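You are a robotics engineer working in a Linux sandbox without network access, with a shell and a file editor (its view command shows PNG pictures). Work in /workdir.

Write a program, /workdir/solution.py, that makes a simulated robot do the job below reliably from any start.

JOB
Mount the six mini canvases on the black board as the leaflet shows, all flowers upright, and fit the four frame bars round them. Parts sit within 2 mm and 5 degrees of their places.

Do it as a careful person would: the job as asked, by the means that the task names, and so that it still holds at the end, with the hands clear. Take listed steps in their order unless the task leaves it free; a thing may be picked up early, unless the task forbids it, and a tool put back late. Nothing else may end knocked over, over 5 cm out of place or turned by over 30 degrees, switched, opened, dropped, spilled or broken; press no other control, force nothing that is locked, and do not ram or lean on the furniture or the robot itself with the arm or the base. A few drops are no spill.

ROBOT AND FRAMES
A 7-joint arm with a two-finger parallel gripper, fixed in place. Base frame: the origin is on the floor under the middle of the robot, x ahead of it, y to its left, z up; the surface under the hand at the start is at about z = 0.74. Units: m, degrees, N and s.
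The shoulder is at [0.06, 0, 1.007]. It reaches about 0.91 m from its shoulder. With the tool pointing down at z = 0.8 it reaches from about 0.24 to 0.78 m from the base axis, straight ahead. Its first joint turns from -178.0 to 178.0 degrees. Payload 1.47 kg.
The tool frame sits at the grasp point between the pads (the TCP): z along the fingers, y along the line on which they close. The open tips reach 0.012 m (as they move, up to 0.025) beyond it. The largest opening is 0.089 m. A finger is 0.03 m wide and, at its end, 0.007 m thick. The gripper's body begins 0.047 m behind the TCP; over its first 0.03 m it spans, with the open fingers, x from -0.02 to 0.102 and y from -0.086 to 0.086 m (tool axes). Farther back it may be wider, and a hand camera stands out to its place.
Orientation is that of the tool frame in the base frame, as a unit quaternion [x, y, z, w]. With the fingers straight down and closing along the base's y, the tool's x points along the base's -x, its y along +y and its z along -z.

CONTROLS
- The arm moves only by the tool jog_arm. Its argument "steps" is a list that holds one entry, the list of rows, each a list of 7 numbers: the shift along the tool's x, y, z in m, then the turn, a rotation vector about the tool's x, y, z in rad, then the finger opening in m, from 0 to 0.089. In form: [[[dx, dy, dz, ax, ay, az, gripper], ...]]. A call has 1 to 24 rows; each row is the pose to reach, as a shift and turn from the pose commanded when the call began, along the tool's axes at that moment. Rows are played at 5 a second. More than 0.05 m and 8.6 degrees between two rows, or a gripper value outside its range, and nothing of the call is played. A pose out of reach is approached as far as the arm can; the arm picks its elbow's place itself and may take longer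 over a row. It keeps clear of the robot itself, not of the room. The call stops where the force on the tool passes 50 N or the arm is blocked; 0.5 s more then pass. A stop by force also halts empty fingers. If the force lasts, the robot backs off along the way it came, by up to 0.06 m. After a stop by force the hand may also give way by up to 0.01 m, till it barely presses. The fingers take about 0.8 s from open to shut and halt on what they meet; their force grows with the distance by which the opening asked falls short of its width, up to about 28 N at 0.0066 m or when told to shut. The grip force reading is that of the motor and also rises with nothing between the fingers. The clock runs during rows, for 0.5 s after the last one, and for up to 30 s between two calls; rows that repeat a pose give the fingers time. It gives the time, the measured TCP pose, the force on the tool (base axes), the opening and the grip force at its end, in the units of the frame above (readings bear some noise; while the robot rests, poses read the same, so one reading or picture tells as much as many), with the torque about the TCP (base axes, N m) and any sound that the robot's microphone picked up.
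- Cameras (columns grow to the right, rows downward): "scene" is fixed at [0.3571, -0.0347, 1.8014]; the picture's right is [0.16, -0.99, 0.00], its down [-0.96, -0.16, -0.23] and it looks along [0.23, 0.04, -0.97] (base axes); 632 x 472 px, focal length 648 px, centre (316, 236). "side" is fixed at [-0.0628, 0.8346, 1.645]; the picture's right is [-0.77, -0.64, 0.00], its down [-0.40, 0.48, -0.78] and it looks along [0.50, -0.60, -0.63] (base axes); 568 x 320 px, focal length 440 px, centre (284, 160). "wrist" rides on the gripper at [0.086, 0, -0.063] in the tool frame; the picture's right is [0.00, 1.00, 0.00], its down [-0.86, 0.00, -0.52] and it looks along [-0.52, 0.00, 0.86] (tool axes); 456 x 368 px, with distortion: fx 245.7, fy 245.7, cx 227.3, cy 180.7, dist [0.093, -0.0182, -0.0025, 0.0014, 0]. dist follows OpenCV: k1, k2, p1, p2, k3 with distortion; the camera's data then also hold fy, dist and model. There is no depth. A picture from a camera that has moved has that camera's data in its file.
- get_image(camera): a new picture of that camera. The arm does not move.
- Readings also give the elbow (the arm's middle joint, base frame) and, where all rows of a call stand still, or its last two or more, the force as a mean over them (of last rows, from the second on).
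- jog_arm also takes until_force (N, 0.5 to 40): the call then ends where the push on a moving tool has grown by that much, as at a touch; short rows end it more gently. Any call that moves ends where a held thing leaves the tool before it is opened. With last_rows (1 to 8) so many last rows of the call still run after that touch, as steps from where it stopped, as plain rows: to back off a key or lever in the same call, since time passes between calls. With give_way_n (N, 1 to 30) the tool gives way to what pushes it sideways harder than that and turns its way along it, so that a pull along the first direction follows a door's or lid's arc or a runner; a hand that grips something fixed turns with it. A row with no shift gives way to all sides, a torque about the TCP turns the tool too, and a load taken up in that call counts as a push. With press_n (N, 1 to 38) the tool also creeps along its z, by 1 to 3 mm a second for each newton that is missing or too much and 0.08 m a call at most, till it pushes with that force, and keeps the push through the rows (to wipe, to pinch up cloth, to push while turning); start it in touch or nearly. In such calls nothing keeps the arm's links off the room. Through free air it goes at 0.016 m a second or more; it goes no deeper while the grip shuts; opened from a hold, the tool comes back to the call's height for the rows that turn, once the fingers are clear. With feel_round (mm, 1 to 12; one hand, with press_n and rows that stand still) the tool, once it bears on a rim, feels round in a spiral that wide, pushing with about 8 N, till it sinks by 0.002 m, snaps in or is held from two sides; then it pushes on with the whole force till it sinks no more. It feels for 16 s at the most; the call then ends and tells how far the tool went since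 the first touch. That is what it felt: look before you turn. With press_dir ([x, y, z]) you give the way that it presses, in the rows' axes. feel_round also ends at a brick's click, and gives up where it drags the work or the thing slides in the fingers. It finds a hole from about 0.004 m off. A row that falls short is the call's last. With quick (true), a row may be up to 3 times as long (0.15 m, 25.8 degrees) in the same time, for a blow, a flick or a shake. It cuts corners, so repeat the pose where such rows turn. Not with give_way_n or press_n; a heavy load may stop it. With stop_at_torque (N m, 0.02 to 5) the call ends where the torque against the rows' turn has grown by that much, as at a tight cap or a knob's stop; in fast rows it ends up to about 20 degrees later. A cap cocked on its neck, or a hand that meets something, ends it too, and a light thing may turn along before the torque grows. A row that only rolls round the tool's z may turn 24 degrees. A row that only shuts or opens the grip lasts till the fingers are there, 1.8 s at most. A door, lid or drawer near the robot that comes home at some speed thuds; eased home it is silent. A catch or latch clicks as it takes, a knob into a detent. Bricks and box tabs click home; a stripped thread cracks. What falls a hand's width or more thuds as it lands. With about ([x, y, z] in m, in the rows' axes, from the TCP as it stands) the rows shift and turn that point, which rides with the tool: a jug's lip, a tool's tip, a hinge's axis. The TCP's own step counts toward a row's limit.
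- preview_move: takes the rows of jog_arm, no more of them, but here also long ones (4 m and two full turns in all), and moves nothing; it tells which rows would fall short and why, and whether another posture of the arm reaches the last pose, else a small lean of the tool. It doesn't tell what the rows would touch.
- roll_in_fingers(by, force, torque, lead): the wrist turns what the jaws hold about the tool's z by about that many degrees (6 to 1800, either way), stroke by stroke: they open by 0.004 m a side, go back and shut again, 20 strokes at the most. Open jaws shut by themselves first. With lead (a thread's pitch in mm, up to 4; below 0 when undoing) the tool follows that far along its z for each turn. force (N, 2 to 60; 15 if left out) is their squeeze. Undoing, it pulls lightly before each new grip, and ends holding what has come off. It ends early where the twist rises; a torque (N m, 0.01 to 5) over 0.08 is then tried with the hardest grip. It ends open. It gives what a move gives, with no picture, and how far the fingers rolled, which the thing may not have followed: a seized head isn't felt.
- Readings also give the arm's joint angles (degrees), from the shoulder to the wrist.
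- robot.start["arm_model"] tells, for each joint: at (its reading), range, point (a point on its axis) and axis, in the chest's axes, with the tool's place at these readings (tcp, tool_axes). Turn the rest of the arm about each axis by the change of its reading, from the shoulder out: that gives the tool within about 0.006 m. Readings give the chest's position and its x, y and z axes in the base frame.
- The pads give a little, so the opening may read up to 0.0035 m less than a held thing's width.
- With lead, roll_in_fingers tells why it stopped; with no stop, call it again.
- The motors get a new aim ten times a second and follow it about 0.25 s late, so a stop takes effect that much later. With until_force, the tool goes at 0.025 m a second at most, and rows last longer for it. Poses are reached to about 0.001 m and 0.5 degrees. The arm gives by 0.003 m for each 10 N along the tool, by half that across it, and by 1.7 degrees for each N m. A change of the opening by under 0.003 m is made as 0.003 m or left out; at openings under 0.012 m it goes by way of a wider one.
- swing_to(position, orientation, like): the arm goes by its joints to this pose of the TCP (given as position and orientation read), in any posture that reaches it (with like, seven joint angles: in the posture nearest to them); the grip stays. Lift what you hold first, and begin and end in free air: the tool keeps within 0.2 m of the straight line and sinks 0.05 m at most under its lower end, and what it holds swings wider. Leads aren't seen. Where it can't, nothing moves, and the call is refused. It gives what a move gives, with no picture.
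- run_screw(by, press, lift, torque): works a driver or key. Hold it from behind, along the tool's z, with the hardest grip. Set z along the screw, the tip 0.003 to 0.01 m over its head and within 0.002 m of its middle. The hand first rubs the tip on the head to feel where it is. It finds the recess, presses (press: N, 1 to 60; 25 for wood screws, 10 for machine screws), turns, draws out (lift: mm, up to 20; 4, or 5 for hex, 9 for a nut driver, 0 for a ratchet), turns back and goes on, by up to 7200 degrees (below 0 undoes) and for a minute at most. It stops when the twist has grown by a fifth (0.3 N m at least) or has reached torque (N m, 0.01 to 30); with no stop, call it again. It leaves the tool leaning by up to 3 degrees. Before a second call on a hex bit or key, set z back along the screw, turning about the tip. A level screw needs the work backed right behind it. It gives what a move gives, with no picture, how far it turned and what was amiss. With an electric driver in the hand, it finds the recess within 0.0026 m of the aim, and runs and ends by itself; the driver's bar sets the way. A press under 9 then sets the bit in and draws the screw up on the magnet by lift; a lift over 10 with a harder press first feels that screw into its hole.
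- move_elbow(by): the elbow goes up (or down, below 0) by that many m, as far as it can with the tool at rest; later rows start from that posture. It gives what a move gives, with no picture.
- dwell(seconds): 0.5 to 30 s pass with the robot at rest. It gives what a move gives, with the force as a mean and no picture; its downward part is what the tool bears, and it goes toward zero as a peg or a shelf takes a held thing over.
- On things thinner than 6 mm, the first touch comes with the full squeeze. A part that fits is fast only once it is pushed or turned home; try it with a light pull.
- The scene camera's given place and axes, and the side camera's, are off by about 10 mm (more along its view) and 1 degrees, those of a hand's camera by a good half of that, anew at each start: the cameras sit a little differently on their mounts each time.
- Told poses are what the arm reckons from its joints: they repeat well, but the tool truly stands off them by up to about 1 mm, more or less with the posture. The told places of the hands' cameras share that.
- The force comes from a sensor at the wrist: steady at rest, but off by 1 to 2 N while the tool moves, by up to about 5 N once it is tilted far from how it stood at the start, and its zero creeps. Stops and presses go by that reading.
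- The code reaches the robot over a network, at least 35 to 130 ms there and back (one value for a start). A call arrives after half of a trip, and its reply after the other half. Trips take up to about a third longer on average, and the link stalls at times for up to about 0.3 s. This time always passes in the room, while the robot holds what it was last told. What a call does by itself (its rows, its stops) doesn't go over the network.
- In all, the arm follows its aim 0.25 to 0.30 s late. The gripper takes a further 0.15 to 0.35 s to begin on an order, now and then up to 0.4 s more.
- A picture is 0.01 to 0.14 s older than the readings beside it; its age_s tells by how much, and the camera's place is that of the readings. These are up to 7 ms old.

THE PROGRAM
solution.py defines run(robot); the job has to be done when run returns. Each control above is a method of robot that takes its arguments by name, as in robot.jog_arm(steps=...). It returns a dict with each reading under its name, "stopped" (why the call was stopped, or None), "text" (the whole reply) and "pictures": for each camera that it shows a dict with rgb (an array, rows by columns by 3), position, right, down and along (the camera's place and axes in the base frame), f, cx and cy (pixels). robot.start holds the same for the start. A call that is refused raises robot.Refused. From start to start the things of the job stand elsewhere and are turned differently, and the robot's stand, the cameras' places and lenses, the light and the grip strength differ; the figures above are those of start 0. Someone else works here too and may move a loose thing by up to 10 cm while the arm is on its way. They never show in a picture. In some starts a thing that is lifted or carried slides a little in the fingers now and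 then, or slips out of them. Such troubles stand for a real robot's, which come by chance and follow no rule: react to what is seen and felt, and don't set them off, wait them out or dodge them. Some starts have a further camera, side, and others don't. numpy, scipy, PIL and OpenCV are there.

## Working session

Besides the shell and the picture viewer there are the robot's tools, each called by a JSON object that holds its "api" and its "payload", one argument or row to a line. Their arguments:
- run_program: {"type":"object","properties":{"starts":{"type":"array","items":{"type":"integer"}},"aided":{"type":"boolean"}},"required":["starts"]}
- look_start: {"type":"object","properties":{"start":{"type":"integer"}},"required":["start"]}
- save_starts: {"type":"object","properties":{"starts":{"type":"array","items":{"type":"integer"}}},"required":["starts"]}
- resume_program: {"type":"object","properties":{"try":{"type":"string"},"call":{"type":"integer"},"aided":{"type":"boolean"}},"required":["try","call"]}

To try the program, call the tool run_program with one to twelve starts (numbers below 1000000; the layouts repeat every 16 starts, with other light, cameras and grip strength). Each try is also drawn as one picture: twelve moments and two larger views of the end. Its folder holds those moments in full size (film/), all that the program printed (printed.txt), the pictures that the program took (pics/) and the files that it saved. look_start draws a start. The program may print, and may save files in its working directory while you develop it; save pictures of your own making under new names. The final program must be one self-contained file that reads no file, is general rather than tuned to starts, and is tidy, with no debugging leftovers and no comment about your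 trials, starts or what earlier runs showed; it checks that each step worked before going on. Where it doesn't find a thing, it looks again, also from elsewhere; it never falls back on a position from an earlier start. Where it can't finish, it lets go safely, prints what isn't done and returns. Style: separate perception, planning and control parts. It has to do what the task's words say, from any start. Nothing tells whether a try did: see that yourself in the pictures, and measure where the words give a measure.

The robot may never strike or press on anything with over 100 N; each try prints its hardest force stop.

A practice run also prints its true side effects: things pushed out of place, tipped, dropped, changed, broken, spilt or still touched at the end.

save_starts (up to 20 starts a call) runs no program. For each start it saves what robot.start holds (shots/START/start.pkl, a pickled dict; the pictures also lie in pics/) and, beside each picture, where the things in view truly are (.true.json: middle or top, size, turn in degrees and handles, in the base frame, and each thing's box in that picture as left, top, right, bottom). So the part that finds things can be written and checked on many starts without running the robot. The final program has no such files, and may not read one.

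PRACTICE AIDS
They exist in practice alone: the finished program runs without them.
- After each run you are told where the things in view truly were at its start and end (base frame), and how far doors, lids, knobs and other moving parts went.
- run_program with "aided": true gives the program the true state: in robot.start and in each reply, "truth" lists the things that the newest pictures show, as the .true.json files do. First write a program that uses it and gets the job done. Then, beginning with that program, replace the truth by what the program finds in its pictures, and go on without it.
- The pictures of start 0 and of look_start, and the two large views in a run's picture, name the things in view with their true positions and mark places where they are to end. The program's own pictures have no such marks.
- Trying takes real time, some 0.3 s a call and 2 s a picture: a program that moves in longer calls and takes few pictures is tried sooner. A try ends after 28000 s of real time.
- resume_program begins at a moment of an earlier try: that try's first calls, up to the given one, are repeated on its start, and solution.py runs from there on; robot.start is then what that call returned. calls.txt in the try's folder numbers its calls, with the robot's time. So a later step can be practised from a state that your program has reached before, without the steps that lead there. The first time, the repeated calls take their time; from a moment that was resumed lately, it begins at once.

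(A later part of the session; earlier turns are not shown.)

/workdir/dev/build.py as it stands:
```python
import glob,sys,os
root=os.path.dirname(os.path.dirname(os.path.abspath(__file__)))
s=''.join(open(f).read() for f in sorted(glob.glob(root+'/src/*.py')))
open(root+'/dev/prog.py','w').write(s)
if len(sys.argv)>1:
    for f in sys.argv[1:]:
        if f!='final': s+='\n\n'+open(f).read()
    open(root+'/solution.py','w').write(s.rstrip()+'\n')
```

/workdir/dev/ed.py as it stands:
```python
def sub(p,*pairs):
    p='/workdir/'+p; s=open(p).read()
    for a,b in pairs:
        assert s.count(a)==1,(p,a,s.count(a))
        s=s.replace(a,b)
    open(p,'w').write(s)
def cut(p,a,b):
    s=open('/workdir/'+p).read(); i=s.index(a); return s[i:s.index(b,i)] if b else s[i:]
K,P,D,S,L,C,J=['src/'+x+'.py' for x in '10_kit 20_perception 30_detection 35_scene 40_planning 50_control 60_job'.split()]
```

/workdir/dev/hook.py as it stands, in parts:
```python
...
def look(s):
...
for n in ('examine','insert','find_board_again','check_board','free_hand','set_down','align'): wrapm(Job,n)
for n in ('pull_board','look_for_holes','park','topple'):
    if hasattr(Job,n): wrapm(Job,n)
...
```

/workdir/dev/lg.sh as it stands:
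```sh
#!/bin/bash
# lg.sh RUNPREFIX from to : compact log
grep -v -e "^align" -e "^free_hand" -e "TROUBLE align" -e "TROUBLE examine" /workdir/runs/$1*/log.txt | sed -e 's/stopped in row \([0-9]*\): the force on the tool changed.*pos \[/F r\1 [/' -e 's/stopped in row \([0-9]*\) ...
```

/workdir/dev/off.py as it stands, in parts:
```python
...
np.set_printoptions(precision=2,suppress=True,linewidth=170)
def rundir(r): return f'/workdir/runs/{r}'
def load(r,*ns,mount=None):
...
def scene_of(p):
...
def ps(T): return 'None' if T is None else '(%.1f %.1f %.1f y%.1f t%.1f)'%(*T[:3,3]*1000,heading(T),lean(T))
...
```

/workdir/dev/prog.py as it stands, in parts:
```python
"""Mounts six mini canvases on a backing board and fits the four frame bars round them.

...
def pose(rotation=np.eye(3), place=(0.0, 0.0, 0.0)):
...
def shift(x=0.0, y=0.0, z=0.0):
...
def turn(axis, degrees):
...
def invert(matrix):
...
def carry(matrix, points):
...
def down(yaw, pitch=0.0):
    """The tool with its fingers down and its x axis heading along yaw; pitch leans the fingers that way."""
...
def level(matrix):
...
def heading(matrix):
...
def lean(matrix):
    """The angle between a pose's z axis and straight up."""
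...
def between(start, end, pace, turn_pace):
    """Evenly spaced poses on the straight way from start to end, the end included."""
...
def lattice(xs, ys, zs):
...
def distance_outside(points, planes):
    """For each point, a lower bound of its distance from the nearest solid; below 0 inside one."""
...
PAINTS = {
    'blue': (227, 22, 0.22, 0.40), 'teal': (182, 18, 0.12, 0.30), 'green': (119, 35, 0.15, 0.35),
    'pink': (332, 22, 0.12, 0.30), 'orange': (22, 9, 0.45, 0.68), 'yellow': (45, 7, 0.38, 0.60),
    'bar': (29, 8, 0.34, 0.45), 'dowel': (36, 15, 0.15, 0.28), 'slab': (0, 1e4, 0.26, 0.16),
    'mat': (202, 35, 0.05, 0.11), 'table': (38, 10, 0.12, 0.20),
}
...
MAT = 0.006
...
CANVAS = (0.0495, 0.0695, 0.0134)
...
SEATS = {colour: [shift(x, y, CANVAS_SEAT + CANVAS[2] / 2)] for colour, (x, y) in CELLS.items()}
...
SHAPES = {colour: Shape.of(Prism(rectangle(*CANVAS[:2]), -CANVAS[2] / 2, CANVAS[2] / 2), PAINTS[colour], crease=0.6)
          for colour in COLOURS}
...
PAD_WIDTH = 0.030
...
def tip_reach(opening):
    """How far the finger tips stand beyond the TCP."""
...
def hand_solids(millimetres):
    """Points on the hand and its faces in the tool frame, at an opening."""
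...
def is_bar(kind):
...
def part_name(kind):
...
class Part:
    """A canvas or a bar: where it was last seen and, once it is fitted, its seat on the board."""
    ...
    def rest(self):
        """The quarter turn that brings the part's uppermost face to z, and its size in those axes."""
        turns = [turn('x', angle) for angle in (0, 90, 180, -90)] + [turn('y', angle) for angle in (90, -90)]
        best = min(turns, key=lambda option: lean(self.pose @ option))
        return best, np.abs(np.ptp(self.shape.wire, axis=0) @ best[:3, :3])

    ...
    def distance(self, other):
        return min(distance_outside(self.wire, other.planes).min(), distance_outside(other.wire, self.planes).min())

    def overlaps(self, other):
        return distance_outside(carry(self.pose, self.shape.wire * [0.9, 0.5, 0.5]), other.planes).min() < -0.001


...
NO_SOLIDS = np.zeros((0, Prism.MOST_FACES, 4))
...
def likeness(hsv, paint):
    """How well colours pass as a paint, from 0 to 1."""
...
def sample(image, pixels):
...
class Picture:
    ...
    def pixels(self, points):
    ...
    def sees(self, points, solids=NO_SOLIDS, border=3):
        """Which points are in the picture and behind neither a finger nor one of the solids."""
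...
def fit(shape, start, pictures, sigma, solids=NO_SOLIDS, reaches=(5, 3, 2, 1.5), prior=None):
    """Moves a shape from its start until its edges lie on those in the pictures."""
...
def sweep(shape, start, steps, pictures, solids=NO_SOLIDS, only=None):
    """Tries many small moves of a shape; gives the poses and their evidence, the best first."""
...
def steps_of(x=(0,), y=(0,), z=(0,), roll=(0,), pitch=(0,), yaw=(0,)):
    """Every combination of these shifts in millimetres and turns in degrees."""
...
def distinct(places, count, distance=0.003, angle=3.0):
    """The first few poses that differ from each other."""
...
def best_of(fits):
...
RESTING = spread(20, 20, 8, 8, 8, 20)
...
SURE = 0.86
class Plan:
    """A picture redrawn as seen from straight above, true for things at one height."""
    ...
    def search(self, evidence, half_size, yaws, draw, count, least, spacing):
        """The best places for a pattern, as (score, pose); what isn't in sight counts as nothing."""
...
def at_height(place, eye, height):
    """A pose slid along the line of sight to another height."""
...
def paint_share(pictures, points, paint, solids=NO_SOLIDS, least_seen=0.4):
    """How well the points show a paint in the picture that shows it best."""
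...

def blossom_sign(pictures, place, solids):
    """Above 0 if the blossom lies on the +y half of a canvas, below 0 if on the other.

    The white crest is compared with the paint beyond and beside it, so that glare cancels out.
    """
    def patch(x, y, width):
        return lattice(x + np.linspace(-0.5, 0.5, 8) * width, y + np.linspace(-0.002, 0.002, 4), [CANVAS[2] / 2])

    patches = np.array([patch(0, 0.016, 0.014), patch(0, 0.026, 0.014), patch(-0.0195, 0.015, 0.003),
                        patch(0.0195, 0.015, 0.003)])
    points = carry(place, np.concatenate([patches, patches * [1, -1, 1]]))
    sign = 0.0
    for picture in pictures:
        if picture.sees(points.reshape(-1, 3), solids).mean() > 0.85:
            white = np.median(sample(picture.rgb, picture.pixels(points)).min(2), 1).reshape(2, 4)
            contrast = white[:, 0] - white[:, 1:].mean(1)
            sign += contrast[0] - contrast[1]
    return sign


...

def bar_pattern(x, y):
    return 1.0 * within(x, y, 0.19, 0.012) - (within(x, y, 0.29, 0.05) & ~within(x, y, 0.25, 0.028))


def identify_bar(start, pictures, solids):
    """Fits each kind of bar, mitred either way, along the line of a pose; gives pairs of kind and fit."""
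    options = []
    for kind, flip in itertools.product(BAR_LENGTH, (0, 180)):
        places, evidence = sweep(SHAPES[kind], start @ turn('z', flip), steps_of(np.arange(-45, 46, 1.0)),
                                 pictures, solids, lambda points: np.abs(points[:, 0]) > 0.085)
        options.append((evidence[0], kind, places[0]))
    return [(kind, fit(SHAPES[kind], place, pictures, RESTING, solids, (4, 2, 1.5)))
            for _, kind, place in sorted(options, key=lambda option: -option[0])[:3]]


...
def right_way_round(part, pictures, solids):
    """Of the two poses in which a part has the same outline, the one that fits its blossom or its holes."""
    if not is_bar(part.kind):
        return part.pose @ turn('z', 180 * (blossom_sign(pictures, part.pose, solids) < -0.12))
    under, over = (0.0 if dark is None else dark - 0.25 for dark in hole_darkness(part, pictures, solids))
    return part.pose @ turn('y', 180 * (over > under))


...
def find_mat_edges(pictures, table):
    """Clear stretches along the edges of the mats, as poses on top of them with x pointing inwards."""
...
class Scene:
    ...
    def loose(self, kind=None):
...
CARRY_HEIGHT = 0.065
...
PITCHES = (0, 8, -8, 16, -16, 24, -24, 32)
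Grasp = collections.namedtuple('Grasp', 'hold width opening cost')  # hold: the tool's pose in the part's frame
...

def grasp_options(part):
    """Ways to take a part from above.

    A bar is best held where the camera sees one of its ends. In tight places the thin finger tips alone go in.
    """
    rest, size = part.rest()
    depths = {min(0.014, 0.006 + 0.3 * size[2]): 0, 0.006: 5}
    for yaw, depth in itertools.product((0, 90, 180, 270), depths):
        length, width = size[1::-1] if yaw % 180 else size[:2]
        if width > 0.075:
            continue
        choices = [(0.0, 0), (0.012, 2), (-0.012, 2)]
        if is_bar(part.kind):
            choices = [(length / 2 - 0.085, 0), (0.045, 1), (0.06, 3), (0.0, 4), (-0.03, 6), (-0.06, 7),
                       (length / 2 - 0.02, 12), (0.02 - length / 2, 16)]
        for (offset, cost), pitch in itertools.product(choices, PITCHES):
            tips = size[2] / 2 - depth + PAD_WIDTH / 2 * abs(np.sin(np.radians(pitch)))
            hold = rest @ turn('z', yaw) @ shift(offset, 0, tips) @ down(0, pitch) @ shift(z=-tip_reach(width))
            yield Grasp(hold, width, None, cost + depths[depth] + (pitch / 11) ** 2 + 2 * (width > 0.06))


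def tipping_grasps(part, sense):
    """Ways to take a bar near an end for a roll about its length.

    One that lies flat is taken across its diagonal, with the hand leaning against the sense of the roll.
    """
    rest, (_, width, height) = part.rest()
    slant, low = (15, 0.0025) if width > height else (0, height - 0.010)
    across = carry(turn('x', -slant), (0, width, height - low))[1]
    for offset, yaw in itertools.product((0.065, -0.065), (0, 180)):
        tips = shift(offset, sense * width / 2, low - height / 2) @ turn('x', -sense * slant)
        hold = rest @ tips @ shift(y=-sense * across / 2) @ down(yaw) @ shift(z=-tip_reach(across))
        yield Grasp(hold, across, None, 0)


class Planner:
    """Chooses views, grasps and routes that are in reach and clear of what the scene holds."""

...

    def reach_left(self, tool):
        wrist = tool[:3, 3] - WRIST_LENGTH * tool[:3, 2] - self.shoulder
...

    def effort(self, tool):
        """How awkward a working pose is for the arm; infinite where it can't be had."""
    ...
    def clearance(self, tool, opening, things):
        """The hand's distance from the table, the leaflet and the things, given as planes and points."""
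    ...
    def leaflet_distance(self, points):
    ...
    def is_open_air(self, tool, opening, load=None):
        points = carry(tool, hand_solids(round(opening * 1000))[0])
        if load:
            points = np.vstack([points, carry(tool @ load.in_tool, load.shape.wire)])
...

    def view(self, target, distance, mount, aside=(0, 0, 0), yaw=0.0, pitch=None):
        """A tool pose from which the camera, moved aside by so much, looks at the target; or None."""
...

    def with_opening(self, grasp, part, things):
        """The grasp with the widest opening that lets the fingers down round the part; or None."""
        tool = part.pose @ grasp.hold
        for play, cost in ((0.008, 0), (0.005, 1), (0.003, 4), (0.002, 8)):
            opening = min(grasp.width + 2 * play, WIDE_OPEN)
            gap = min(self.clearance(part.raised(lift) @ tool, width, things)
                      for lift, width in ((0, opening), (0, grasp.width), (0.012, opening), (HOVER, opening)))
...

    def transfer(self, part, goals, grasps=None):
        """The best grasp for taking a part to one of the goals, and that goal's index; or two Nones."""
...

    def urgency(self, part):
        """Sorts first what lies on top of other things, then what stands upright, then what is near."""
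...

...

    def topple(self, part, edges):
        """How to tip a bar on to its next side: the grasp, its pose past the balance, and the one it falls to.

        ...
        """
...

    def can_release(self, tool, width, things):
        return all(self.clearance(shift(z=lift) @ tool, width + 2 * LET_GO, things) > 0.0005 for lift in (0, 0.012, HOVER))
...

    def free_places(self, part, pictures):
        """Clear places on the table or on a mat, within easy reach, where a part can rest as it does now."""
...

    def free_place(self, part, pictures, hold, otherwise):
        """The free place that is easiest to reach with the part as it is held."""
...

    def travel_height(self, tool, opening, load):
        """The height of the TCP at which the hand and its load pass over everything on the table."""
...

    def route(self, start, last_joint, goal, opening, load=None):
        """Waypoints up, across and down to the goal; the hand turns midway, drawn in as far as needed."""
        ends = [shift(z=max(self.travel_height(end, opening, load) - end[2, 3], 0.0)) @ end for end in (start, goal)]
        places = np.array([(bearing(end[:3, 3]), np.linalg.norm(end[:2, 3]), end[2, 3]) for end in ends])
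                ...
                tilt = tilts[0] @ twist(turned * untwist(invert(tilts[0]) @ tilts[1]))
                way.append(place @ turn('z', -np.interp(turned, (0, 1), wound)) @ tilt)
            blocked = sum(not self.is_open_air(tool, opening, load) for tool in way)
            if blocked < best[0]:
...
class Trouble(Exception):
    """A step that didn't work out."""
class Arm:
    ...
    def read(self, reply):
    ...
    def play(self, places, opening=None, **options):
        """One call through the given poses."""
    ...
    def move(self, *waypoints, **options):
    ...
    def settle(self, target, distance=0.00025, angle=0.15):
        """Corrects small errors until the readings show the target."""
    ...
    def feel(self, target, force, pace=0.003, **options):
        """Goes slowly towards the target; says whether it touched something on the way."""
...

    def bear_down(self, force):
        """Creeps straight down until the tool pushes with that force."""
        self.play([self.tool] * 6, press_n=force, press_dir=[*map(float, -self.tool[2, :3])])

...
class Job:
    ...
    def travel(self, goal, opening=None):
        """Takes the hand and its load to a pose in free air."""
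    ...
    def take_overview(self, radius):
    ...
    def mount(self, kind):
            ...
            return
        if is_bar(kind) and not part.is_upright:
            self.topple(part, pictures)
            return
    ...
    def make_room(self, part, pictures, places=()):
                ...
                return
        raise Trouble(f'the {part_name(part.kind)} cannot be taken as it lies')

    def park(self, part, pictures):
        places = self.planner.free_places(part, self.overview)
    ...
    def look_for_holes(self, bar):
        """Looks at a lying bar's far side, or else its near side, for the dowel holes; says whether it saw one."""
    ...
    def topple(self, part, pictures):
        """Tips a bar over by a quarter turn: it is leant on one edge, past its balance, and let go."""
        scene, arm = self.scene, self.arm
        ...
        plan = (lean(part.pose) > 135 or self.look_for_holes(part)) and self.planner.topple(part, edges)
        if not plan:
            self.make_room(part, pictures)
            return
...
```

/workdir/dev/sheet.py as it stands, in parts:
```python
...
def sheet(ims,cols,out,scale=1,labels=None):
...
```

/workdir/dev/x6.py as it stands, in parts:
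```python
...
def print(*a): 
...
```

View /workdir/view/a.png

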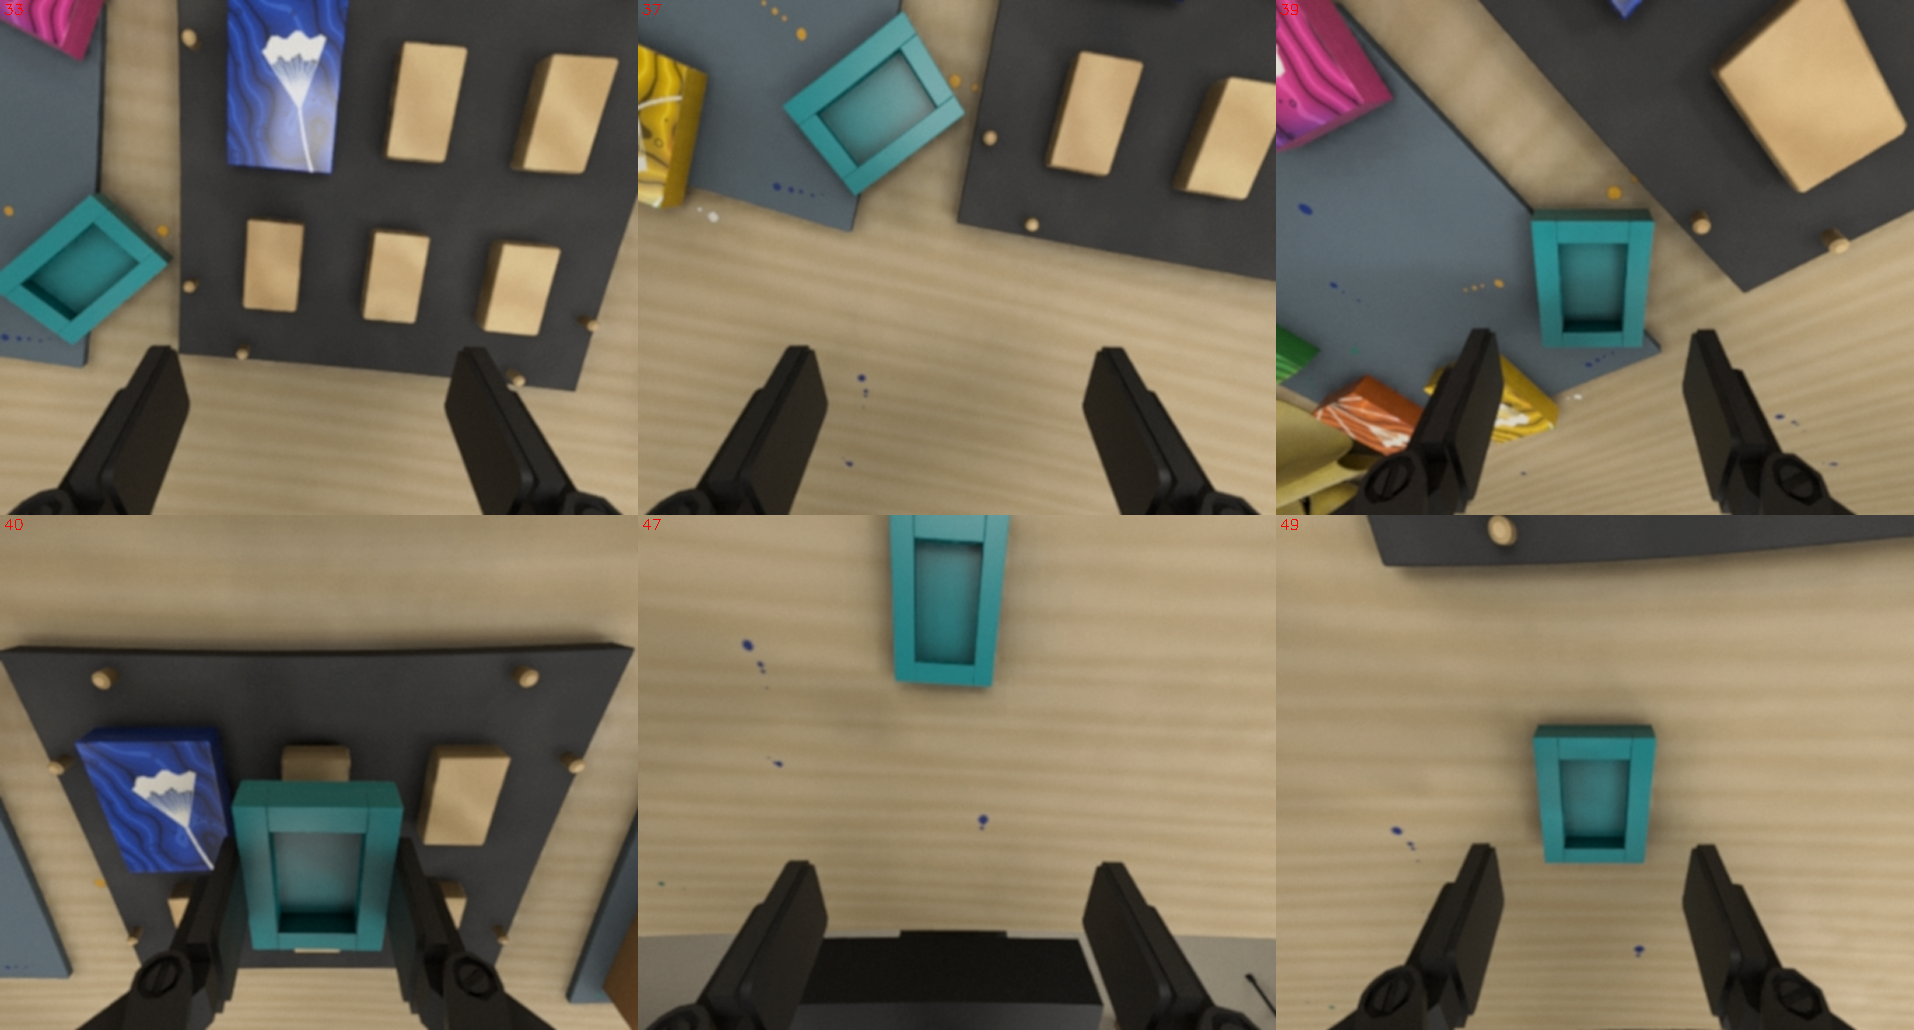

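```bash
cd /workdir/dev
cat > t14.py <<'E'
from off import *
import os
def contrast(picture,place,solids):
    def patch(x, y, width):
        return lattice(x + np.linspace(-0.5, 0.5, 8) * width, y + np.linspace(-0.002, 0.002, 4), [CANVAS[2] / 2])
    patches = np.array([patch(0, 0.016, 0.014), patch(0, 0.026, 0.014), patch(-0.0195, 0.015, 0.003),patch(0.0195, 0.015, 0.003)])
    points = carry(place, np.concatenate([patches, patches * [1, -1, 1]]))
    if picture.sees(points.reshape(-1, 3), solids).mean() > 0.85:
        rgb=sample(picture.rgb, picture.pixels(points))
        white = np.median(rgb.min(2), 1).reshape(2, 4)
        return white[:, 0] - white[:, 1:].mean(1), white[:,0]-white[:,1:].max(1)
up=[];dn=[]
for r in sorted(os.listdir('/workdir/runs')):
    if r[:3] not in('013','014','021'): continue
    for f in sorted(glob.glob(rundir(r)+'/p*.pkl')):
        if not any(t in f for t in('examine','pick','align','survey')): continue
        n=int(os.path.basename(f)[1:4])
        if n>70 or (n%3 and r!='021_start6'): continue
        p=load(r,n)[0]
        if p.d['state'] is None or p.d['state']['board'] is None: continue
        sc=scene_of(p)
        for t in p.truth or []:
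            if 'mini canvas' in t['name'] and 'board' not in t['name'] and (t['tilt']<3 or t['tilt']>177):
                T=shift(*t['centre'])@turn('z',t['yaw']); kind=t['name'].split()[0]
                others=np.concatenate([q.planes for q in sc.parts if q.kind!=kind]+[NO_SOLIDS])
                c=contrast(p,T,others)
                if c: (up if t['tilt']<3 else dn).append((round(float(c[0].max()),2),round(float(c[1].max()),2),r,n,kind,f.split('_')[-1][:-4]))
print(len(up),len(dn)); print(*sorted(up)[:25],sep='\n'); print(np.percentile([u[0] for u in up],[1,5,10,50])); print(sorted(dn)[-8:])
E
python3 t14.py; python3 - <<'E'
import pickle
s=pickle.load(open('/workdir/shots/0/start.pkl','rb')); print(s['arm_model']['range'])
E
```

```text
490 28
(0.01, -0.0, '021_start8', 39, 'pink', 'examine')
(0.02, -0.06, '021_start9', 42, 'teal', 'examine')
(0.02, -0.01, '021_start11', 45, 'blue', 'examine')
(0.07, 0.03, '013_start10', 15, 'pink', 'examine')
(0.1, 0.0, '021_start9', 39, 'yellow', 'examine')
(0.11, -0.02, '021_start11', 48, 'blue', 'examine')
(0.11, 0.01, '014_start9', 66, 'yellow', 'examine')
(0.11, 0.06, '021_start11', 30, 'blue', 'examine')
(0.12, 0.01, '014_start15', 15, 'pink', 'examine')
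(0.13, -0.0, '021_start11', 63, 'blue', 'examine')
(0.13, 0.09, '013_start14', 63, 'teal', 'survey')
(0.13, 0.11, '014_start1', 48, 'orange', 'examine')
(0.14, 0.1, '013_start14', 21, 'teal', 'survey')
(0.16, 0.02, '021_start9', 69, 'yellow', 'examine')
(0.17, 0.0, '021_start8', 18, 'blue', 'examine')
(0.18, 0.09, '014_start9', 39, 'yellow', 'examine')
(0.19, 0.0, '014_start8', 15, 'teal', 'examine')
(0.2, 0.1, '021_start9', 42, 'green', 'examine')
(0.2, 0.12, '013_start4', 27, 'yellow', 'examine')
(0.22, -0.0, '013_start3', 69, 'pink', 'align')
(0.22, 0.0, '021_start8', 15, 'teal', 'examine')
(0.22, 0.1, '014_start9', 15, 'pink', 'examine')
(0.22, 0.18, '014_start0', 42, 'yellow', 'examine')
(0.22, 0.19, '014_start15', 36, 'pink', 'examine')
(0.22, 0.21, '021_start6', 15, 'blue', 'examine')
[0.11 0.23 0.32 0.5 ]
[(0.08, 0.02, '021_start6', 65, 'teal', 'align'), (0.08, 0.02, '021_start6', 66, 'teal', 'align'), (0.08, 0.03, '021_start6', 52, 'teal', 'align'), (0.09, 0.02, '021_start6', 42, 'teal', 'align'), (0.09, 0.03, '021_start6', 51, 'teal', 'align'), (0.09, 0.03, '021_start6', 55, 'teal', 'align'), (0.09, 0.03, '021_start6', 56, 'teal', 'align'), (0.09, 0.03, '021_start6', 64, 'teal', 'align')]
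[[-175.0, 175.0], [-116.0, 118.0], [-175.0, 175.0], [-3.0, 181.0], [-175.0, 175.0], [-95.0, 178.0], [-175.0, 175.0]]
```

```bash
cd /workdir/dev; cat > t15.py <<'E'
from off import *
ims=[]
L=[('021_start8', 39, 'pink'),('021_start9', 42, 'teal'),('021_start11', 45, 'blue'),('013_start10', 15, 'pink'),('021_start9', 39, 'yellow'),('021_start11', 48, 'blue'),('014_start9', 66, 'yellow'),('021_start11', 30, 'blue'),('014_start15', 15, 'pink'),('014_start1', 48, 'orange'),('021_start9', 69, 'yellow'),('021_start8', 18, 'blue'),('014_start8', 15, 'teal'),('021_start6',37,'teal'),('021_start6',38,'teal'),('021_start6',47,'teal'),('021_start6',48,'teal'),('021_start6',49,'teal')]
for r,n,k in L:
    p=load(r,n)[0]; t=[t for t in p.truth if t['name'].startswith(k+' mini')][0]
    T=shift(*t['centre'])@turn('z',t['yaw']); g=np.stack(np.broadcast_arrays(np.linspace(-.03,.03,150),np.linspace(.04,-.04,200)[:,None],.0067),-1)
    ims.append(np.clip(sample(p.rgb,p.pixels(carry(T,g)))[:,:,::-1]*255,0,255).astype(np.uint8))
sheet(ims,9,'/workdir/view/a.png')
E
python3 t15.py
```

```text
(no output)
```

View /workdir/view/a.png

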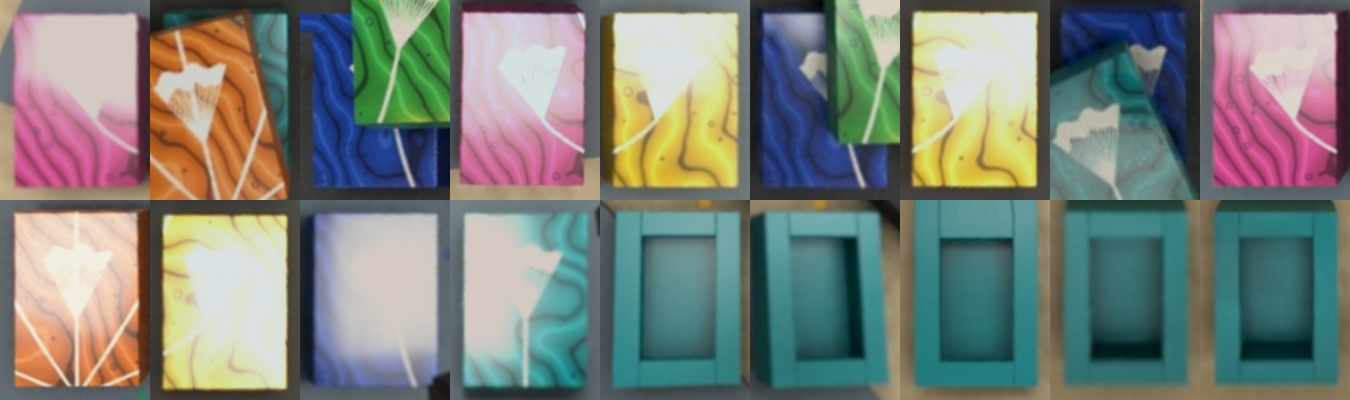

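```bash
cd /workdir/dev; python3 - <<'E'
s=open('t14.py').read()
s=s.replace("return white[:, 0] - white[:, 1:].mean(1), white[:,0]-white[:,1:].max(1)","""l=likeness(sample(picture.hsv, picture.pixels(points)),PAINTS[kind]).mean(1)
        return np.array([min(l[0],l[4])]), white[:, 0] - white[:, 1:].mean(1)""")
s=s.replace("print(*sorted(up)[:25],sep='\\n')","print(*sorted(up)[-6:],sep='\\n')").replace("sorted(dn)[-8:]","[d[:2] for d in sorted(dn)]")
open('t16.py','w').write(s)
E
python3 t16.py
```

```text
490 28
(0.18, 0.28, '021_start11', 51, 'green', 'align')
(0.18, 0.37, '013_start7', 30, 'green', 'align')
(0.2, 0.43, '013_start5', 30, 'green', 'align')
(0.21, 0.5, '013_start7', 27, 'green', 'examine')
(0.27, 0.48, '014_start1', 36, 'green', 'align')
(0.27, 0.56, '013_start5', 12, 'pink', 'survey')
[0. 0. 0. 0.]
[(0.36, 0.08), (0.4, 0.07), (0.43, 0.07), (0.43, 0.08), (0.43, 0.09), (0.45, 0.08), (0.45, 0.08), (0.45, 0.09), (0.46, 0.09), (0.46, 0.09), (0.47, 0.07), (0.48, 0.07), (0.48, 0.07), (0.48, 0.09), (0.49, 0.07), (0.49, 0.08), (0.49, 0.08), (0.49, 0.08), (0.5, 0.08), (0.51, 0.07), (0.55, 0.07), (1.0, -0.05), (1.0, -0.03), (1.0, -0.0), (1.0, 0.0), (1.0, -0.0), (1.0, 0.01), (1.0, 0.03)]
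```

```bash
cd /workdir/dev; cat > e.py <<'E'
from ed import *
# --- kit
sub(K,('''        turns = [turn('x', angle) for angle in (0, 90, 180, -90)] + [turn('y', angle) for angle in (90, -90)]
''','''        turns = [turn('x', angle) for angle in (0, 90, 180, -90)]
        turns += [turn('z', 90) @ turn('x', angle) for angle in (90, -90)]
'''),
('''    def overlaps(self, other):''','''    def distance_from(self, things):
        solids, wire = things
        return min(distance_outside(self.wire, solids).min(), distance_outside(wire, self.planes).min())

    def overlaps(self, other):'''),
('''        return min(distance_outside(self.wire, other.planes).min(), distance_outside(other.wire, self.planes).min())
''','''        return self.distance_from((other.planes, other.wire))
'''))
# --- detection
sub(D,(cut(D,'def blossom_sign(','def bar_pattern('),'''def blob_pattern(x, y):
    radius = np.hypot(x, y)
    return np.where(radius < 0.05, np.exp(-0.5 * (radius / 0.02) ** 2), -1.0 * (np.abs(radius - 0.07) < 0.008))


def crest_marks(picture, colour, place, solids):
    """For the +y and the -y half of a canvas's +z face: how white a crest stands out, and how painted its spot is.

    The crest is compared with the paint beyond and beside it, so that glare cancels out. None if out of sight.
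    """
    def patch(x, y, width):
        return lattice(x + np.linspace(-0.5, 0.5, 8) * width, y + np.linspace(-0.002, 0.002, 4), [CANVAS[2] / 2])

    patches = np.array([patch(0, 0.016, 0.014), patch(0, 0.026, 0.014), patch(-0.0195, 0.015, 0.003),
                        patch(0.0195, 0.015, 0.003)])
    points = carry(place, np.concatenate([patches, patches * [1, -1, 1]]))
    sight = carry(invert(place), picture.eye[:3, 3])
    if sight[2] < 0.25 * np.linalg.norm(sight) or picture.sees(points.reshape(-1, 3), solids).mean() <= 0.85:
        return None
    pixels = picture.pixels(points)
    white = np.median(sample(picture.rgb, pixels).min(2), 1).reshape(2, 4)
    return white[:, 0] - white[:, 1:].mean(1), likeness(sample(picture.hsv, pixels[::4]), PAINTS[colour]).mean(1)


def canvas_way_round(canvas, pictures, solids):
    """A canvas's pose with y towards its blossom and z out of its picture; its back is painted all over."""
    for place in sorted((canvas.pose, canvas.pose @ turn('y', 180)), key=lean):
        marks = list(filter(None, (crest_marks(picture, canvas.kind, place, solids) for picture in pictures)))
        if any(painted.min() - crest.max() > 0.25 for crest, painted in marks):
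            return place @ turn('y', 180)
        if marks:
            return place @ turn('z', 180 * (sum(crest[0] - crest[1] for crest, _ in marks) < -0.12))
    return canvas.pose


def canvas_starts(colour, pictures, table, tilts):
    """Rough poses for a canvas that lies at one of these gentle tilts."""
    guesses = []
    for picture in pictures:
        plan = Plan(picture, table + MAT + CANVAS[2] - 0.003, 0.002)
        guesses += [(score, place, picture.eye) for score, place in plan.search(
            likeness(plan.hsv, PAINTS[colour]), 0.062, np.arange(0, 180, 10), canvas_pattern, 2, 0.2, (0.02, 0.02))]
    return [at_height(place, eye, table + top) @ tilt @ shift(z=-CANVAS[2] / 2)
            for _, place, eye in sorted(guesses, key=lambda guess: -guess[0])[:3]
            for top in (0.017, 0.029, 0.041) for tilt in tilts]


def steep_canvas_starts(colour, pictures, table):
    """Rough poses for a canvas that leans steeply or stands on an edge."""
    guesses = []
    for picture in pictures:
        plan = Plan(picture, table + 0.03, 0.002)
        guesses += [(score, place, picture.eye) for score, place in plan.search(
            likeness(plan.hsv, PAINTS[colour]), 0.08, [0], blob_pattern, 1, 0.15, (0.02, 0.02))]
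    turns = [turn('z', yaw) @ turn(axis, angle)
             for yaw in range(0, 180, 15) for axis in 'xy' for angle in (-70, -50, 50, 70, 90)]
    return [at_height(place, eye, table + base + np.abs(turned[2, :3]) @ CANVAS / 2) @ turned
            for _, place, eye in sorted(guesses, key=lambda guess: -guess[0])[:2]
            for base in (0.003, 0.014) for turned in turns]


def find_canvas(colour, pictures, table, solids, hints=()):
    """The canvas of one colour, lying flat, leaning on something or standing on an edge; or None."""
    shape, paint = SHAPES[colour], PAINTS[colour]
    face = lattice(np.linspace(-0.022, 0.022, 8), np.linspace(-0.032, 0.032, 10), [CANVAS[2] / 2])
    steps = steps_of(np.arange(-6, 7, 1.5), np.arange(-6, 7, 1.5), (-4, 0, 4), yaw=np.arange(-7.5, 8, 2.5))

    def best_fit(starts, least=0.5):
        fits = [fit(shape, start, pictures, RESTING, solids) for start in starts]
        return best_of(found for found in fits if found.support > least and found.pose[2, 3] > table + 0.003
                       and paint_share(pictures, carry(found.pose, face), paint, solids) > 0.25)

    def swept(starts, steps):
        sweeps = sorted((sweep(shape, start, steps, pictures, solids) for start in starts), key=lambda out: -out[1][0])
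        return distinct([places[0] for places, _ in sweeps], 10)

    best = best_fit(hints)
    for tilts in ([np.eye(4)], [turn(axis, angle) for axis in 'xy' for angle in (-33, -22, -11, 11, 22, 33)]):
        if best.support < SURE:
            best = best_of([best, best_fit(swept(canvas_starts(colour, pictures, table, tilts), steps))])
    if best.support < 0.75:
        steps = steps_of(*[np.arange(-6, 7, 2)] * 3)
        best = best_of([best, best_fit(swept(steep_canvas_starts(colour, pictures, table), steps), 0.7)])
    return None if best.pose is None else Part(colour, best.pose, best.support)


'''),
('''        return part.pose @ turn('z', 180 * (blossom_sign(pictures, part.pose, solids) < -0.12))
''','''        return canvas_way_round(part, pictures, solids)
'''))
# --- planning
sub(L,(cut(L,'def tipping_grasps(','class Planner'),'''def tipping_grasps(part):
    """Ways to take a part for a roll about its x axis that turns it upright, each with the sense of that roll.

    A bar is taken near an end. Whatever lies flat is taken with the hand leaning against the roll: a bar across
    its diagonal, a canvas by the sides of the end that will be uppermost.
    """
    rest, (length, width, height) = part.rest()
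    slant, low = (15, 0.0025) if width > height else (0, height - 0.010)
    across = carry(turn('x', -slant), (0, width, height - low))[1]
    for sense in (sense for sense in (1, -1) if sense * rest[2, 1] > -0.5):
        if width > 0.05:
            tips = shift(0, sense * 0.02, 0.002 - height / 2) @ down(-90 * sense, 58) @ shift(PAD_WIDTH / 2)
            yield Grasp(rest @ shift(y=sense * 0.008) @ tips @ shift(z=-tip_reach(length)), length, None, 0), sense
            continue
        for offset, yaw in itertools.product((0.065, -0.065) if is_bar(part.kind) else (0.0,), (0, 180)):
            tips = shift(offset, sense * width / 2, low - height / 2) @ turn('x', -sense * slant)
            hold = rest @ tips @ shift(y=-sense * across / 2) @ down(yaw) @ shift(z=-tip_reach(across))
            yield Grasp(hold, across, None, 0), sense


def rolled_over(part, sense):
    """A part's poses past its balance and fallen over, in the frame of the edge on which it then leans."""
    rest, (_, width, height) = part.rest()
    rolls, lower = ((108, 180), -1) if width > 0.05 else ((70 if width > height else 42, 90), 1)
    return [turn('x', sense * roll) @ shift(0, sense * width / 2, lower * height / 2) @ invert(rest) for roll in rolls]


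'''),
('''        tool = part.pose @ grasp.hold
        for play, cost in''','''        tool = part.pose @ grasp.hold
        if self.clearance(tool, grasp.width + 0.004, things) <= 0.001:
            return None
        for play, cost in'''),
(cut(L,'''        options = []
        for grasp in grasps or''','    def urgency'),'''        options = [(grasp.cost + self.effort(part.pose @ grasp.hold) + self.whim(), grasp)
                   for grasp in grasps or grasp_options(part)]
        best = (np.inf, None, None)
        for cost, grasp in sorted(options, key=lambda option: option[0]):
            opened = cost < best[0] and vacant and self.with_opening(grasp, part, things)
            if opened:
                cost += opened.cost - grasp.cost
                for total, index in sorted((cost + self.effort(goals[index] @ grasp.hold) + self.whim(), index)
                                           for index in vacant):
                    if total < best[0] and self.can_release(goals[index] @ grasp.hold, grasp.width, things):
                        best = (total, opened, index)
        return best[1:]

'''),
('''    def reach_left(self''','''    def whim(self):
        """A random cost, so that a step that has failed is next tried in another way."""
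        return self.variety * self.dice.random()

    def reach_left(self'''),
(cut(L,'    def topple(self','    def can_release'),'''    def topple(self, part, pivots):
        """How to tip a part over at one of the pivots: the grasp, its pose past the balance, and the one it falls to.

        A bar is gripped on the -x side of its pivot.
        """
        options = []
        for (grasp, sense), pivot, yaw in itertools.product(tipping_grasps(part), pivots, (0, 180)):
            leaning, fallen = (pivot @ turn('z', yaw) @ place for place in rolled_over(part, sense))
            tool = leaning @ grasp.hold
            if (invert(pivot) @ tool)[0, 3] < 0.02:
                cost = self.effort(part.pose @ grasp.hold) + self.effort(tool) + self.whim()
                options.append((cost + 10 * np.linalg.norm(carry(tool, (0, 0, -0.25))[:2]), grasp, leaning, fallen))
        things = self.scene.things(part)
        for cost, grasp, leaning, fallen in sorted(options, key=lambda option: option[0]):
            if (cost < np.inf and Part(part.kind, leaning).distance_from(things) > 0.025
                    and self.can_release(leaning @ grasp.hold @ shift(z=-0.03), grasp.width, things)):
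                opened = self.transfer(part, [leaning], [grasp])[0]
                if opened:
                    return opened, leaning, fallen
        return None

    def drag(self, part):
        """How to slide a part to where the fingers get round it: the shut hand's pose on its top, and the slide."""
        rest, size = part.rest()
        top, things = part.pose @ rest @ shift(z=size[2] / 2), self.scene.things(part)
        presses = [(self.whim() + (pitch / 11) ** 2, top @ shift(z=PAD_WIDTH / 2 * abs(np.sin(np.radians(pitch))))
                    @ down(yaw, pitch) @ shift(z=-tip_reach(0))) for yaw in (0, 90, 180, 270) for pitch in PITCHES]
        least_gap = min(part.distance_from(things), 0.001) - 0.001
        angles = self.dice.permutation(np.arange(0, 360, 45 if size[1] > size[2] else 180))
        for distance, angle in itertools.product((0.015, 0.03, 0.048), angles):
            slide = shift(*carry(turn('z', heading(top) + angle), (distance, 0, 0)))
            way = [Part(part.kind, step @ part.pose) for step in between(np.eye(4), slide, 0.005, 1.0)]
            if (all(ghost.distance_from(things) > least_gap for ghost in way)
                    and self.leaflet_distance(way[-1].wire) > 0.005
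                    and self.can_take(way[-1], grasp_options(way[-1]), things)):
                for cost, tool in sorted(((cost + self.effort(tool) + self.effort(slide @ tool), tool)
                                          for cost, tool in presses), key=lambda option: option[0]):
                    if cost < np.inf and all(self.can_release(end, 0.0, things) for end in (tool, slide @ tool)):
                        return tool, slide
        return None

    def can_take(self, part, grasps, things):
        return any(self.effort(part.pose @ grasp.hold) < 5 and self.with_opening(grasp, part, things)
                   for grasp in grasps)

'''),
(cut(L,'    def free_places(','    def free_place(self'),'''    def free_spots(self, size, pictures, solids):
        """Clear patches of that length and width on the table or on a mat, within easy reach."""
        grid = lattice(np.linspace(-1, 1, 15), np.linspace(-1, 1, 7), [0]) * (*size[:2], 0)
        margin = np.sign(grid) * (0.02, 0.03, 0)
        spots = []
        for radius, angle, yaw in itertools.product(np.arange(0.36, 0.61, 0.04), range(-36, 37, 9), (0, 90)):
            spot = turn('z', angle) @ shift(radius, 0, self.scene.table) @ turn('z', yaw)
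            room, middle = carry(spot, grid / 2 + margin), carry(spot, grid / 3 + margin / 2)
            if room[:, 0].min() > 0.26 and distance_outside(room + [0, 0, 0.012], solids).min() > 0.004:
                spots += [spot @ shift(z=height) for surface, height, points in (('table', 0, room), ('mat', MAT, middle))
                          if paint_share(pictures, points, PAINTS[surface], least_seen=0.97) > 0.93]
        return spots

    def free_places(self, part, pictures):
        """Places where a part can rest as it does now; if it has to be tipped, where it can be taken for that."""
        rest, size = part.rest()
        things = self.scene.things(part)
        places = [spot @ shift(z=size[2] / 2) @ turn('z', yaw) @ invert(rest)
                  for spot in self.free_spots(size, pictures, things[0]) for yaw in (0, 180)]
        grasps = [] if part.is_upright else [grasp for grasp, _ in tipping_grasps(part)]
        return [place for place in places if self.can_take(Part(part.kind, place), grasps, things)] or places

'''),
('''                way.append(place @ turn('z', -np.interp(turned, (0, 1), wound)) @ tilt)
''','''                way.append(self.lifted(place @ turn('z', -np.interp(turned, (0, 1), wound)) @ tilt, opening, load))
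'''),
(cut(L,'    def travel_height(','    def route('),'''    def lifted(self, tool, opening, load):
        """The pose raised, if need be, until the hand and its load pass over everything on the table."""
        lowest = body_points(tool, opening, load)[:, 2].min()
        return shift(z=max(self.scene.table + CARRY_HEIGHT - lowest, 0.0)) @ tool

'''),
('''[shift(z=max(self.travel_height(end, opening, load) - end[2, 3], 0.0)) @ end for end in (start, goal)]''','''[self.lifted(end, opening, load) for end in (start, goal)]'''),
(cut(L,'''        points = carry(tool, hand_solids(round(opening * 1000))[0])
        if load:''','    def view('),'''        return self.reach_left(tool) > 0.002 and self.leaflet_distance(body_points(tool, opening, load)) > 0.008

'''),
('''def grasp_options(''','''def body_points(tool, opening, load):
    """Points on the hand and on what it carries."""
    points = carry(tool, hand_solids(round(opening * 1000))[0])
    return np.vstack([points, carry(tool @ load.in_tool, load.shape.wire)]) if load else points


def grasp_options('''))
# --- job
sub(J,('''        if is_bar(kind) and not part.is_upright:
''','''        if not part.is_upright:
'''),
('''                return
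        raise Trouble(f'the {part_name(part.kind)} cannot be taken as it lies')
''','''                return
        self.drag(part)

    def drag(self, part):
        """Presses lightly on a part with the shut fingers, and slides it to where it can be gripped."""
        arm, plan = self.arm, part in self.scene.parts and self.planner.drag(part)
        if not plan:
            raise Trouble(f'the {part_name(part.kind)} cannot be taken as it lies')
        tool, slide = plan
        self.travel(shift(z=0.02) @ tool, 0.0)
        arm.settle(shift(z=0.01) @ tool, 0.0005, 0.3)
        if not arm.feel(shift(z=-0.006) @ tool, 2):
            raise Trouble(f'the {part_name(part.kind)} is no longer where it was')
        arm.bear_down(3, between(arm.tool, slide @ arm.tool, 0.003, 1.0))
        part.pose = slide @ part.pose
        arm.move(shift(z=0.03) @ arm.tool, pace=0.01)
'''),
(cut(J,'''        """Tips a bar over by''','''        if not plan:
            self.make_room'''),'''        """Tips a part over: it is leant on one edge, past its balance, and let go.

        A bar's gripped end hangs over the edge of a mat for that, which leaves the lower finger room.
        """
        scene, arm = self.scene, self.arm
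        if is_bar(part.kind):
            pivots = [edge @ shift(0.028) for edge in find_mat_edges(self.take_overview(USUAL - 0.07), scene.table)]
            plan = (lean(part.pose) > 135 or self.look_for_holes(part)) and self.planner.topple(part, pivots)
        else:
            pivots = self.planner.free_spots((0.07, 0.13), self.take_overview(NEAR), scene.things(part)[0])
            plan = self.planner.topple(part, pivots)
'''))
sub(C,('''    def bear_down(self, force):
        """Creeps straight down until the tool pushes with that force."""
        self.play([self.tool] * 6, press_n''','''    def bear_down(self, force, way=()):
        """Creeps straight down until the tool pushes with that force, and keeps it up along a way."""
        self.play([self.tool] * 6 + list(way), press_n'''))
E
python3 e.py; python3 build.py; cat > t17.py <<'E'
from off import *
p=load('021_start11',276)[0]; sc=scene_of(p); pl=Planner((.06,0,1.007),sc)
print(ps(sc.board),ps(sc.leaflet))
for q in sc.loose(): print(q.kind,ps(q.pose))
bar=[q for q in sc.loose() if q.kind=='long'][0]
t=time.time(); r=pl.drag(bar); print(r and (ps(r[0]),r[1][:3,3]),time.time()-t)
P=load('021_start6',33,34,35,36,37,38); sc=scene_of(load('021_start6',39)[0]); pl=Planner((.06,0,1.007),sc)
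c=[q for q in sc.parts if q.kind=='teal'][0]; c.pose=right_way_round(c,P[-2:],sc.things(c)[0]); print(ps(c.pose))
for g,s in tipping_grasps(c):
    T=invert(level(c.pose))@c.pose@g.hold; print(s,ps(T),carry(invert(c.pose@c.rest()[0])@c.pose@g.hold,[(15e-3,0,.0228),(-15e-3,0,.0228)])*1e3, ps(rolled_over(c,s)[0]),ps(rolled_over(c,s)[0]@g.hold),body_points(rolled_over(c,s)[0]@g.hold,.05,None)[:,2].min())
P=load('021_start6',*range(8,15)); t=time.time(); piv=pl.free_spots((.07,.13),P,sc.things(c)[0]); print(len(piv))
r=pl.topple(c,piv); print(r and (ps(c.pose@r[0].hold),ps(r[1]),ps(r[1]@r[0].hold),ps(r[2])),time.time()-t)
t=time.time(); F=pl.free_places(c,P); print(len(F),time.time()-t)
E
python3 t17.py
```

```text
(614.6 -40.0 754.8 y-90.0 t0.2) (792.0 -72.0 740.2 y-90.0 t0.0)
short (613.4 -271.8 760.9 y-178.3 t0.1)
short (693.5 -367.2 760.4 y172.3 t0.3)
long (741.2 -41.4 748.6 y90.8 t90.4)
('(741.0 -41.3 781.4 y-89.2 t179.6)', array([-0.  ,  0.03,  0.  ])) 1.2327961921691895
(618.9 112.3 752.6 y45.2 t172.7)
1 (-2.3 37.6 23.3 y-97.4 t126.6) [[ 0.   12.15 20.77]
 [ 0.   28.05 -4.67]] (0.0 -4.4 35.1 y0.0 t72.0) (0.0 -35.7 66.4 y-90.0 t130.0) 0.012597690823089577
-1 (-1.6 -41.0 16.7 y100.7 t117.1) [[ -0.   -12.15  20.77]
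 [ -0.   -28.05  -4.67]] (0.0 4.4 35.1 y0.0 t72.0) (-0.0 35.7 66.4 y90.0 t130.0) 0.012597690823089557
11
('(590.7 137.3 775.9 y-52.2 t126.6)', '(433.9 -73.1 774.6 y-9.0 t72.0)', '(429.0 -104.1 805.9 y-99.0 t130.0)', '(429.1 -103.2 746.2 y-9.0 t0.0)') 0.16185522079467773
60 0.42372608184814453
```

```bash
cd /workdir/dev; cat > e.py <<'E'
from ed import *
sub(L,('''            tips = shift(0, sense * 0.02, 0.002 - height / 2) @ down(-90 * sense, 58) @ shift(PAD_WIDTH / 2)
            yield Grasp(rest @ shift(y=sense * 0.008) @ tips @ shift(z=-tip_reach(length)), length, None, 0), sense
''','''            corner = shift(0, sense * 0.028, 0.002 - height / 2) @ down(-90 * sense, 58)
            yield Grasp(rest @ corner @ shift(PAD_WIDTH / 2, 0, -tip_reach(length)), length, None, 0), sense
'''))
E
python3 e.py
cat > mkresume.py <<'E'
# mkresume.py RUN PIC -> xr.py (restores the job's state at that picture); prints the call to resume at
import sys,pickle,glob,base64
d=pickle.load(open(glob.glob(f'/workdir/runs/{sys.argv[1]}/p{int(sys.argv[2]):03d}_*.pkl')[0],'rb'))
blob=base64.b64encode(pickle.dumps({k:d[k] for k in('mount','balance','state')})).decode()
open('xr.py','w').write(f'''
import base64
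def prepare(s):
    d=pickle.loads(base64.b64decode("{blob}")); st=d['state']; sc=s.scene
    s.arm.look(); c=s.arm.camera; c.mount,c.balance,c.mount_doubt=d['mount'],d['balance'],.003
    sc.board,sc.table,sc.leaflet=st['board'],st['table'],st['leaflet']
    for kind,T,seat,held in st['parts']:
        q=Part(kind,T); q.seat=None if seat is None else SEATS[kind][seat]; sc.parts.append(q)
    s.survey=lambda *a: delattr(s,'survey')
Job.prepare=prepare
''')
print('call',d['call'])
E
sed -i "s/('pull_board','look_for_holes','park','topple')/('pull_board','look_for_holes','park','topple','drag')/" hook.py
python3 mkresume.py 021_start6 37; python3 build.py hook.py xr.py; grep -n "^drag\|^park" ../runs/021_start11/log.txt | head; dev=1; W=120 ./lg.sh 021_start11 125 175 | grep -e "^inspect" -e TROUBLE -e DROP -e "^topple" | tail -12
```

```text
call 181
inspect call 537 pic 133 long
topple call 541 pic 135 long
 TROUBLE topple the long frame bar cannot be taken as it lies
inspect call 578 pic 151 long
topple call 582 pic 153 long
 TROUBLE topple the long frame bar cannot be taken as it lies
inspect call 619 pic 169 long
topple call 623 pic 171 long
```

{"api": "resume_program", "payload": {
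  "try": "021_start6",
  "call": 181,
  "aided": true
}}

```text
start 6: the program ran to its end; ended at 814 s after 363 calls; force stops 0; side effects: none; picture: runs/022_start6/film.png
truly, at the start (base frame, m): backing board middle [0.678, -0.053, 0.753], turned -91.0 degrees; blue mini canvas middle [0.689, 0.21, 0.753], turned -171.0 degrees; teal mini canvas middle [0.555, 0.136, 0.753], turned 130.0 degrees; green mini canvas middle [0.712, 0.315, 0.753], turned -95.0 degrees; yellow mini canvas middle [0.583, 0.231, 0.753], turned 82.0 degrees; orange mini canvas middle [0.612, 0.32, 0.753], turned 85.0 degrees; pink mini canvas middle [0.762, 0.119, 0.751], turned 70.0 degrees; long frame bar middle [0.643, -0.254, 0.761], turned -173.0 degrees; short frame bar middle [0.675, -0.287, 0.761], turned -173.0 degrees; long frame bar middle [0.655, -0.353, 0.761], turned 7.0 degrees; short frame bar middle [0.661, -0.403, 0.761], turned 7.0 degrees; frame bar board middle [0.652, -0.328, 0.743], turned -83.0 degrees; red painting t-shirt middle [0.606, -0.578, 0.775], its own corners (two of the hem, then the upper outer ends) [[0.547, -0.603, 0.741], [0.597, -0.556, 0.741], [0.712, -0.589, 0.741], [0.631, -0.618, 0.741]], the middle of its top edge [0.622, -0.6, 0.817], 17% lying open
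truly, at the end (base frame, m): backing board middle [0.674, -0.056, 0.753], turned -90.0 degrees; blue mini canvas middle [0.718, 0.01, 0.765], turned -90.0 degrees; teal mini canvas middle [0.717, -0.056, 0.765], turned -91.0 degrees; green mini canvas middle [0.717, -0.122, 0.765], turned -90.0 degrees; yellow mini canvas middle [0.63, -0.122, 0.765], turned -90.0 degrees; orange mini canvas middle [0.631, -0.055, 0.765], turned -90.0 degrees; pink mini canvas middle [0.632, 0.011, 0.765], turned -90.0 degrees; long frame bar middle [0.576, -0.055, 0.769], turned 90.0 degrees; short frame bar middle [0.673, -0.166, 0.769], turned 180.0 degrees; long frame bar middle [0.772, -0.056, 0.769], turned -91.0 degrees; short frame bar middle [0.675, 0.055, 0.769], turned -1.0 degrees; frame bar board middle [0.652, -0.328, 0.743], turned -83.0 degrees; float frame leaflet middle [0.932, -0.012, 0.873], turned -90.0 degrees; mini canvas board middle [0.666, 0.231, 0.743], turned -97.0 degrees
Trying again: the short frame bar does not seem to sit in its place.
Done: the six canvases and the four frame bars sit in their places.
pics 80 cpu 16
```

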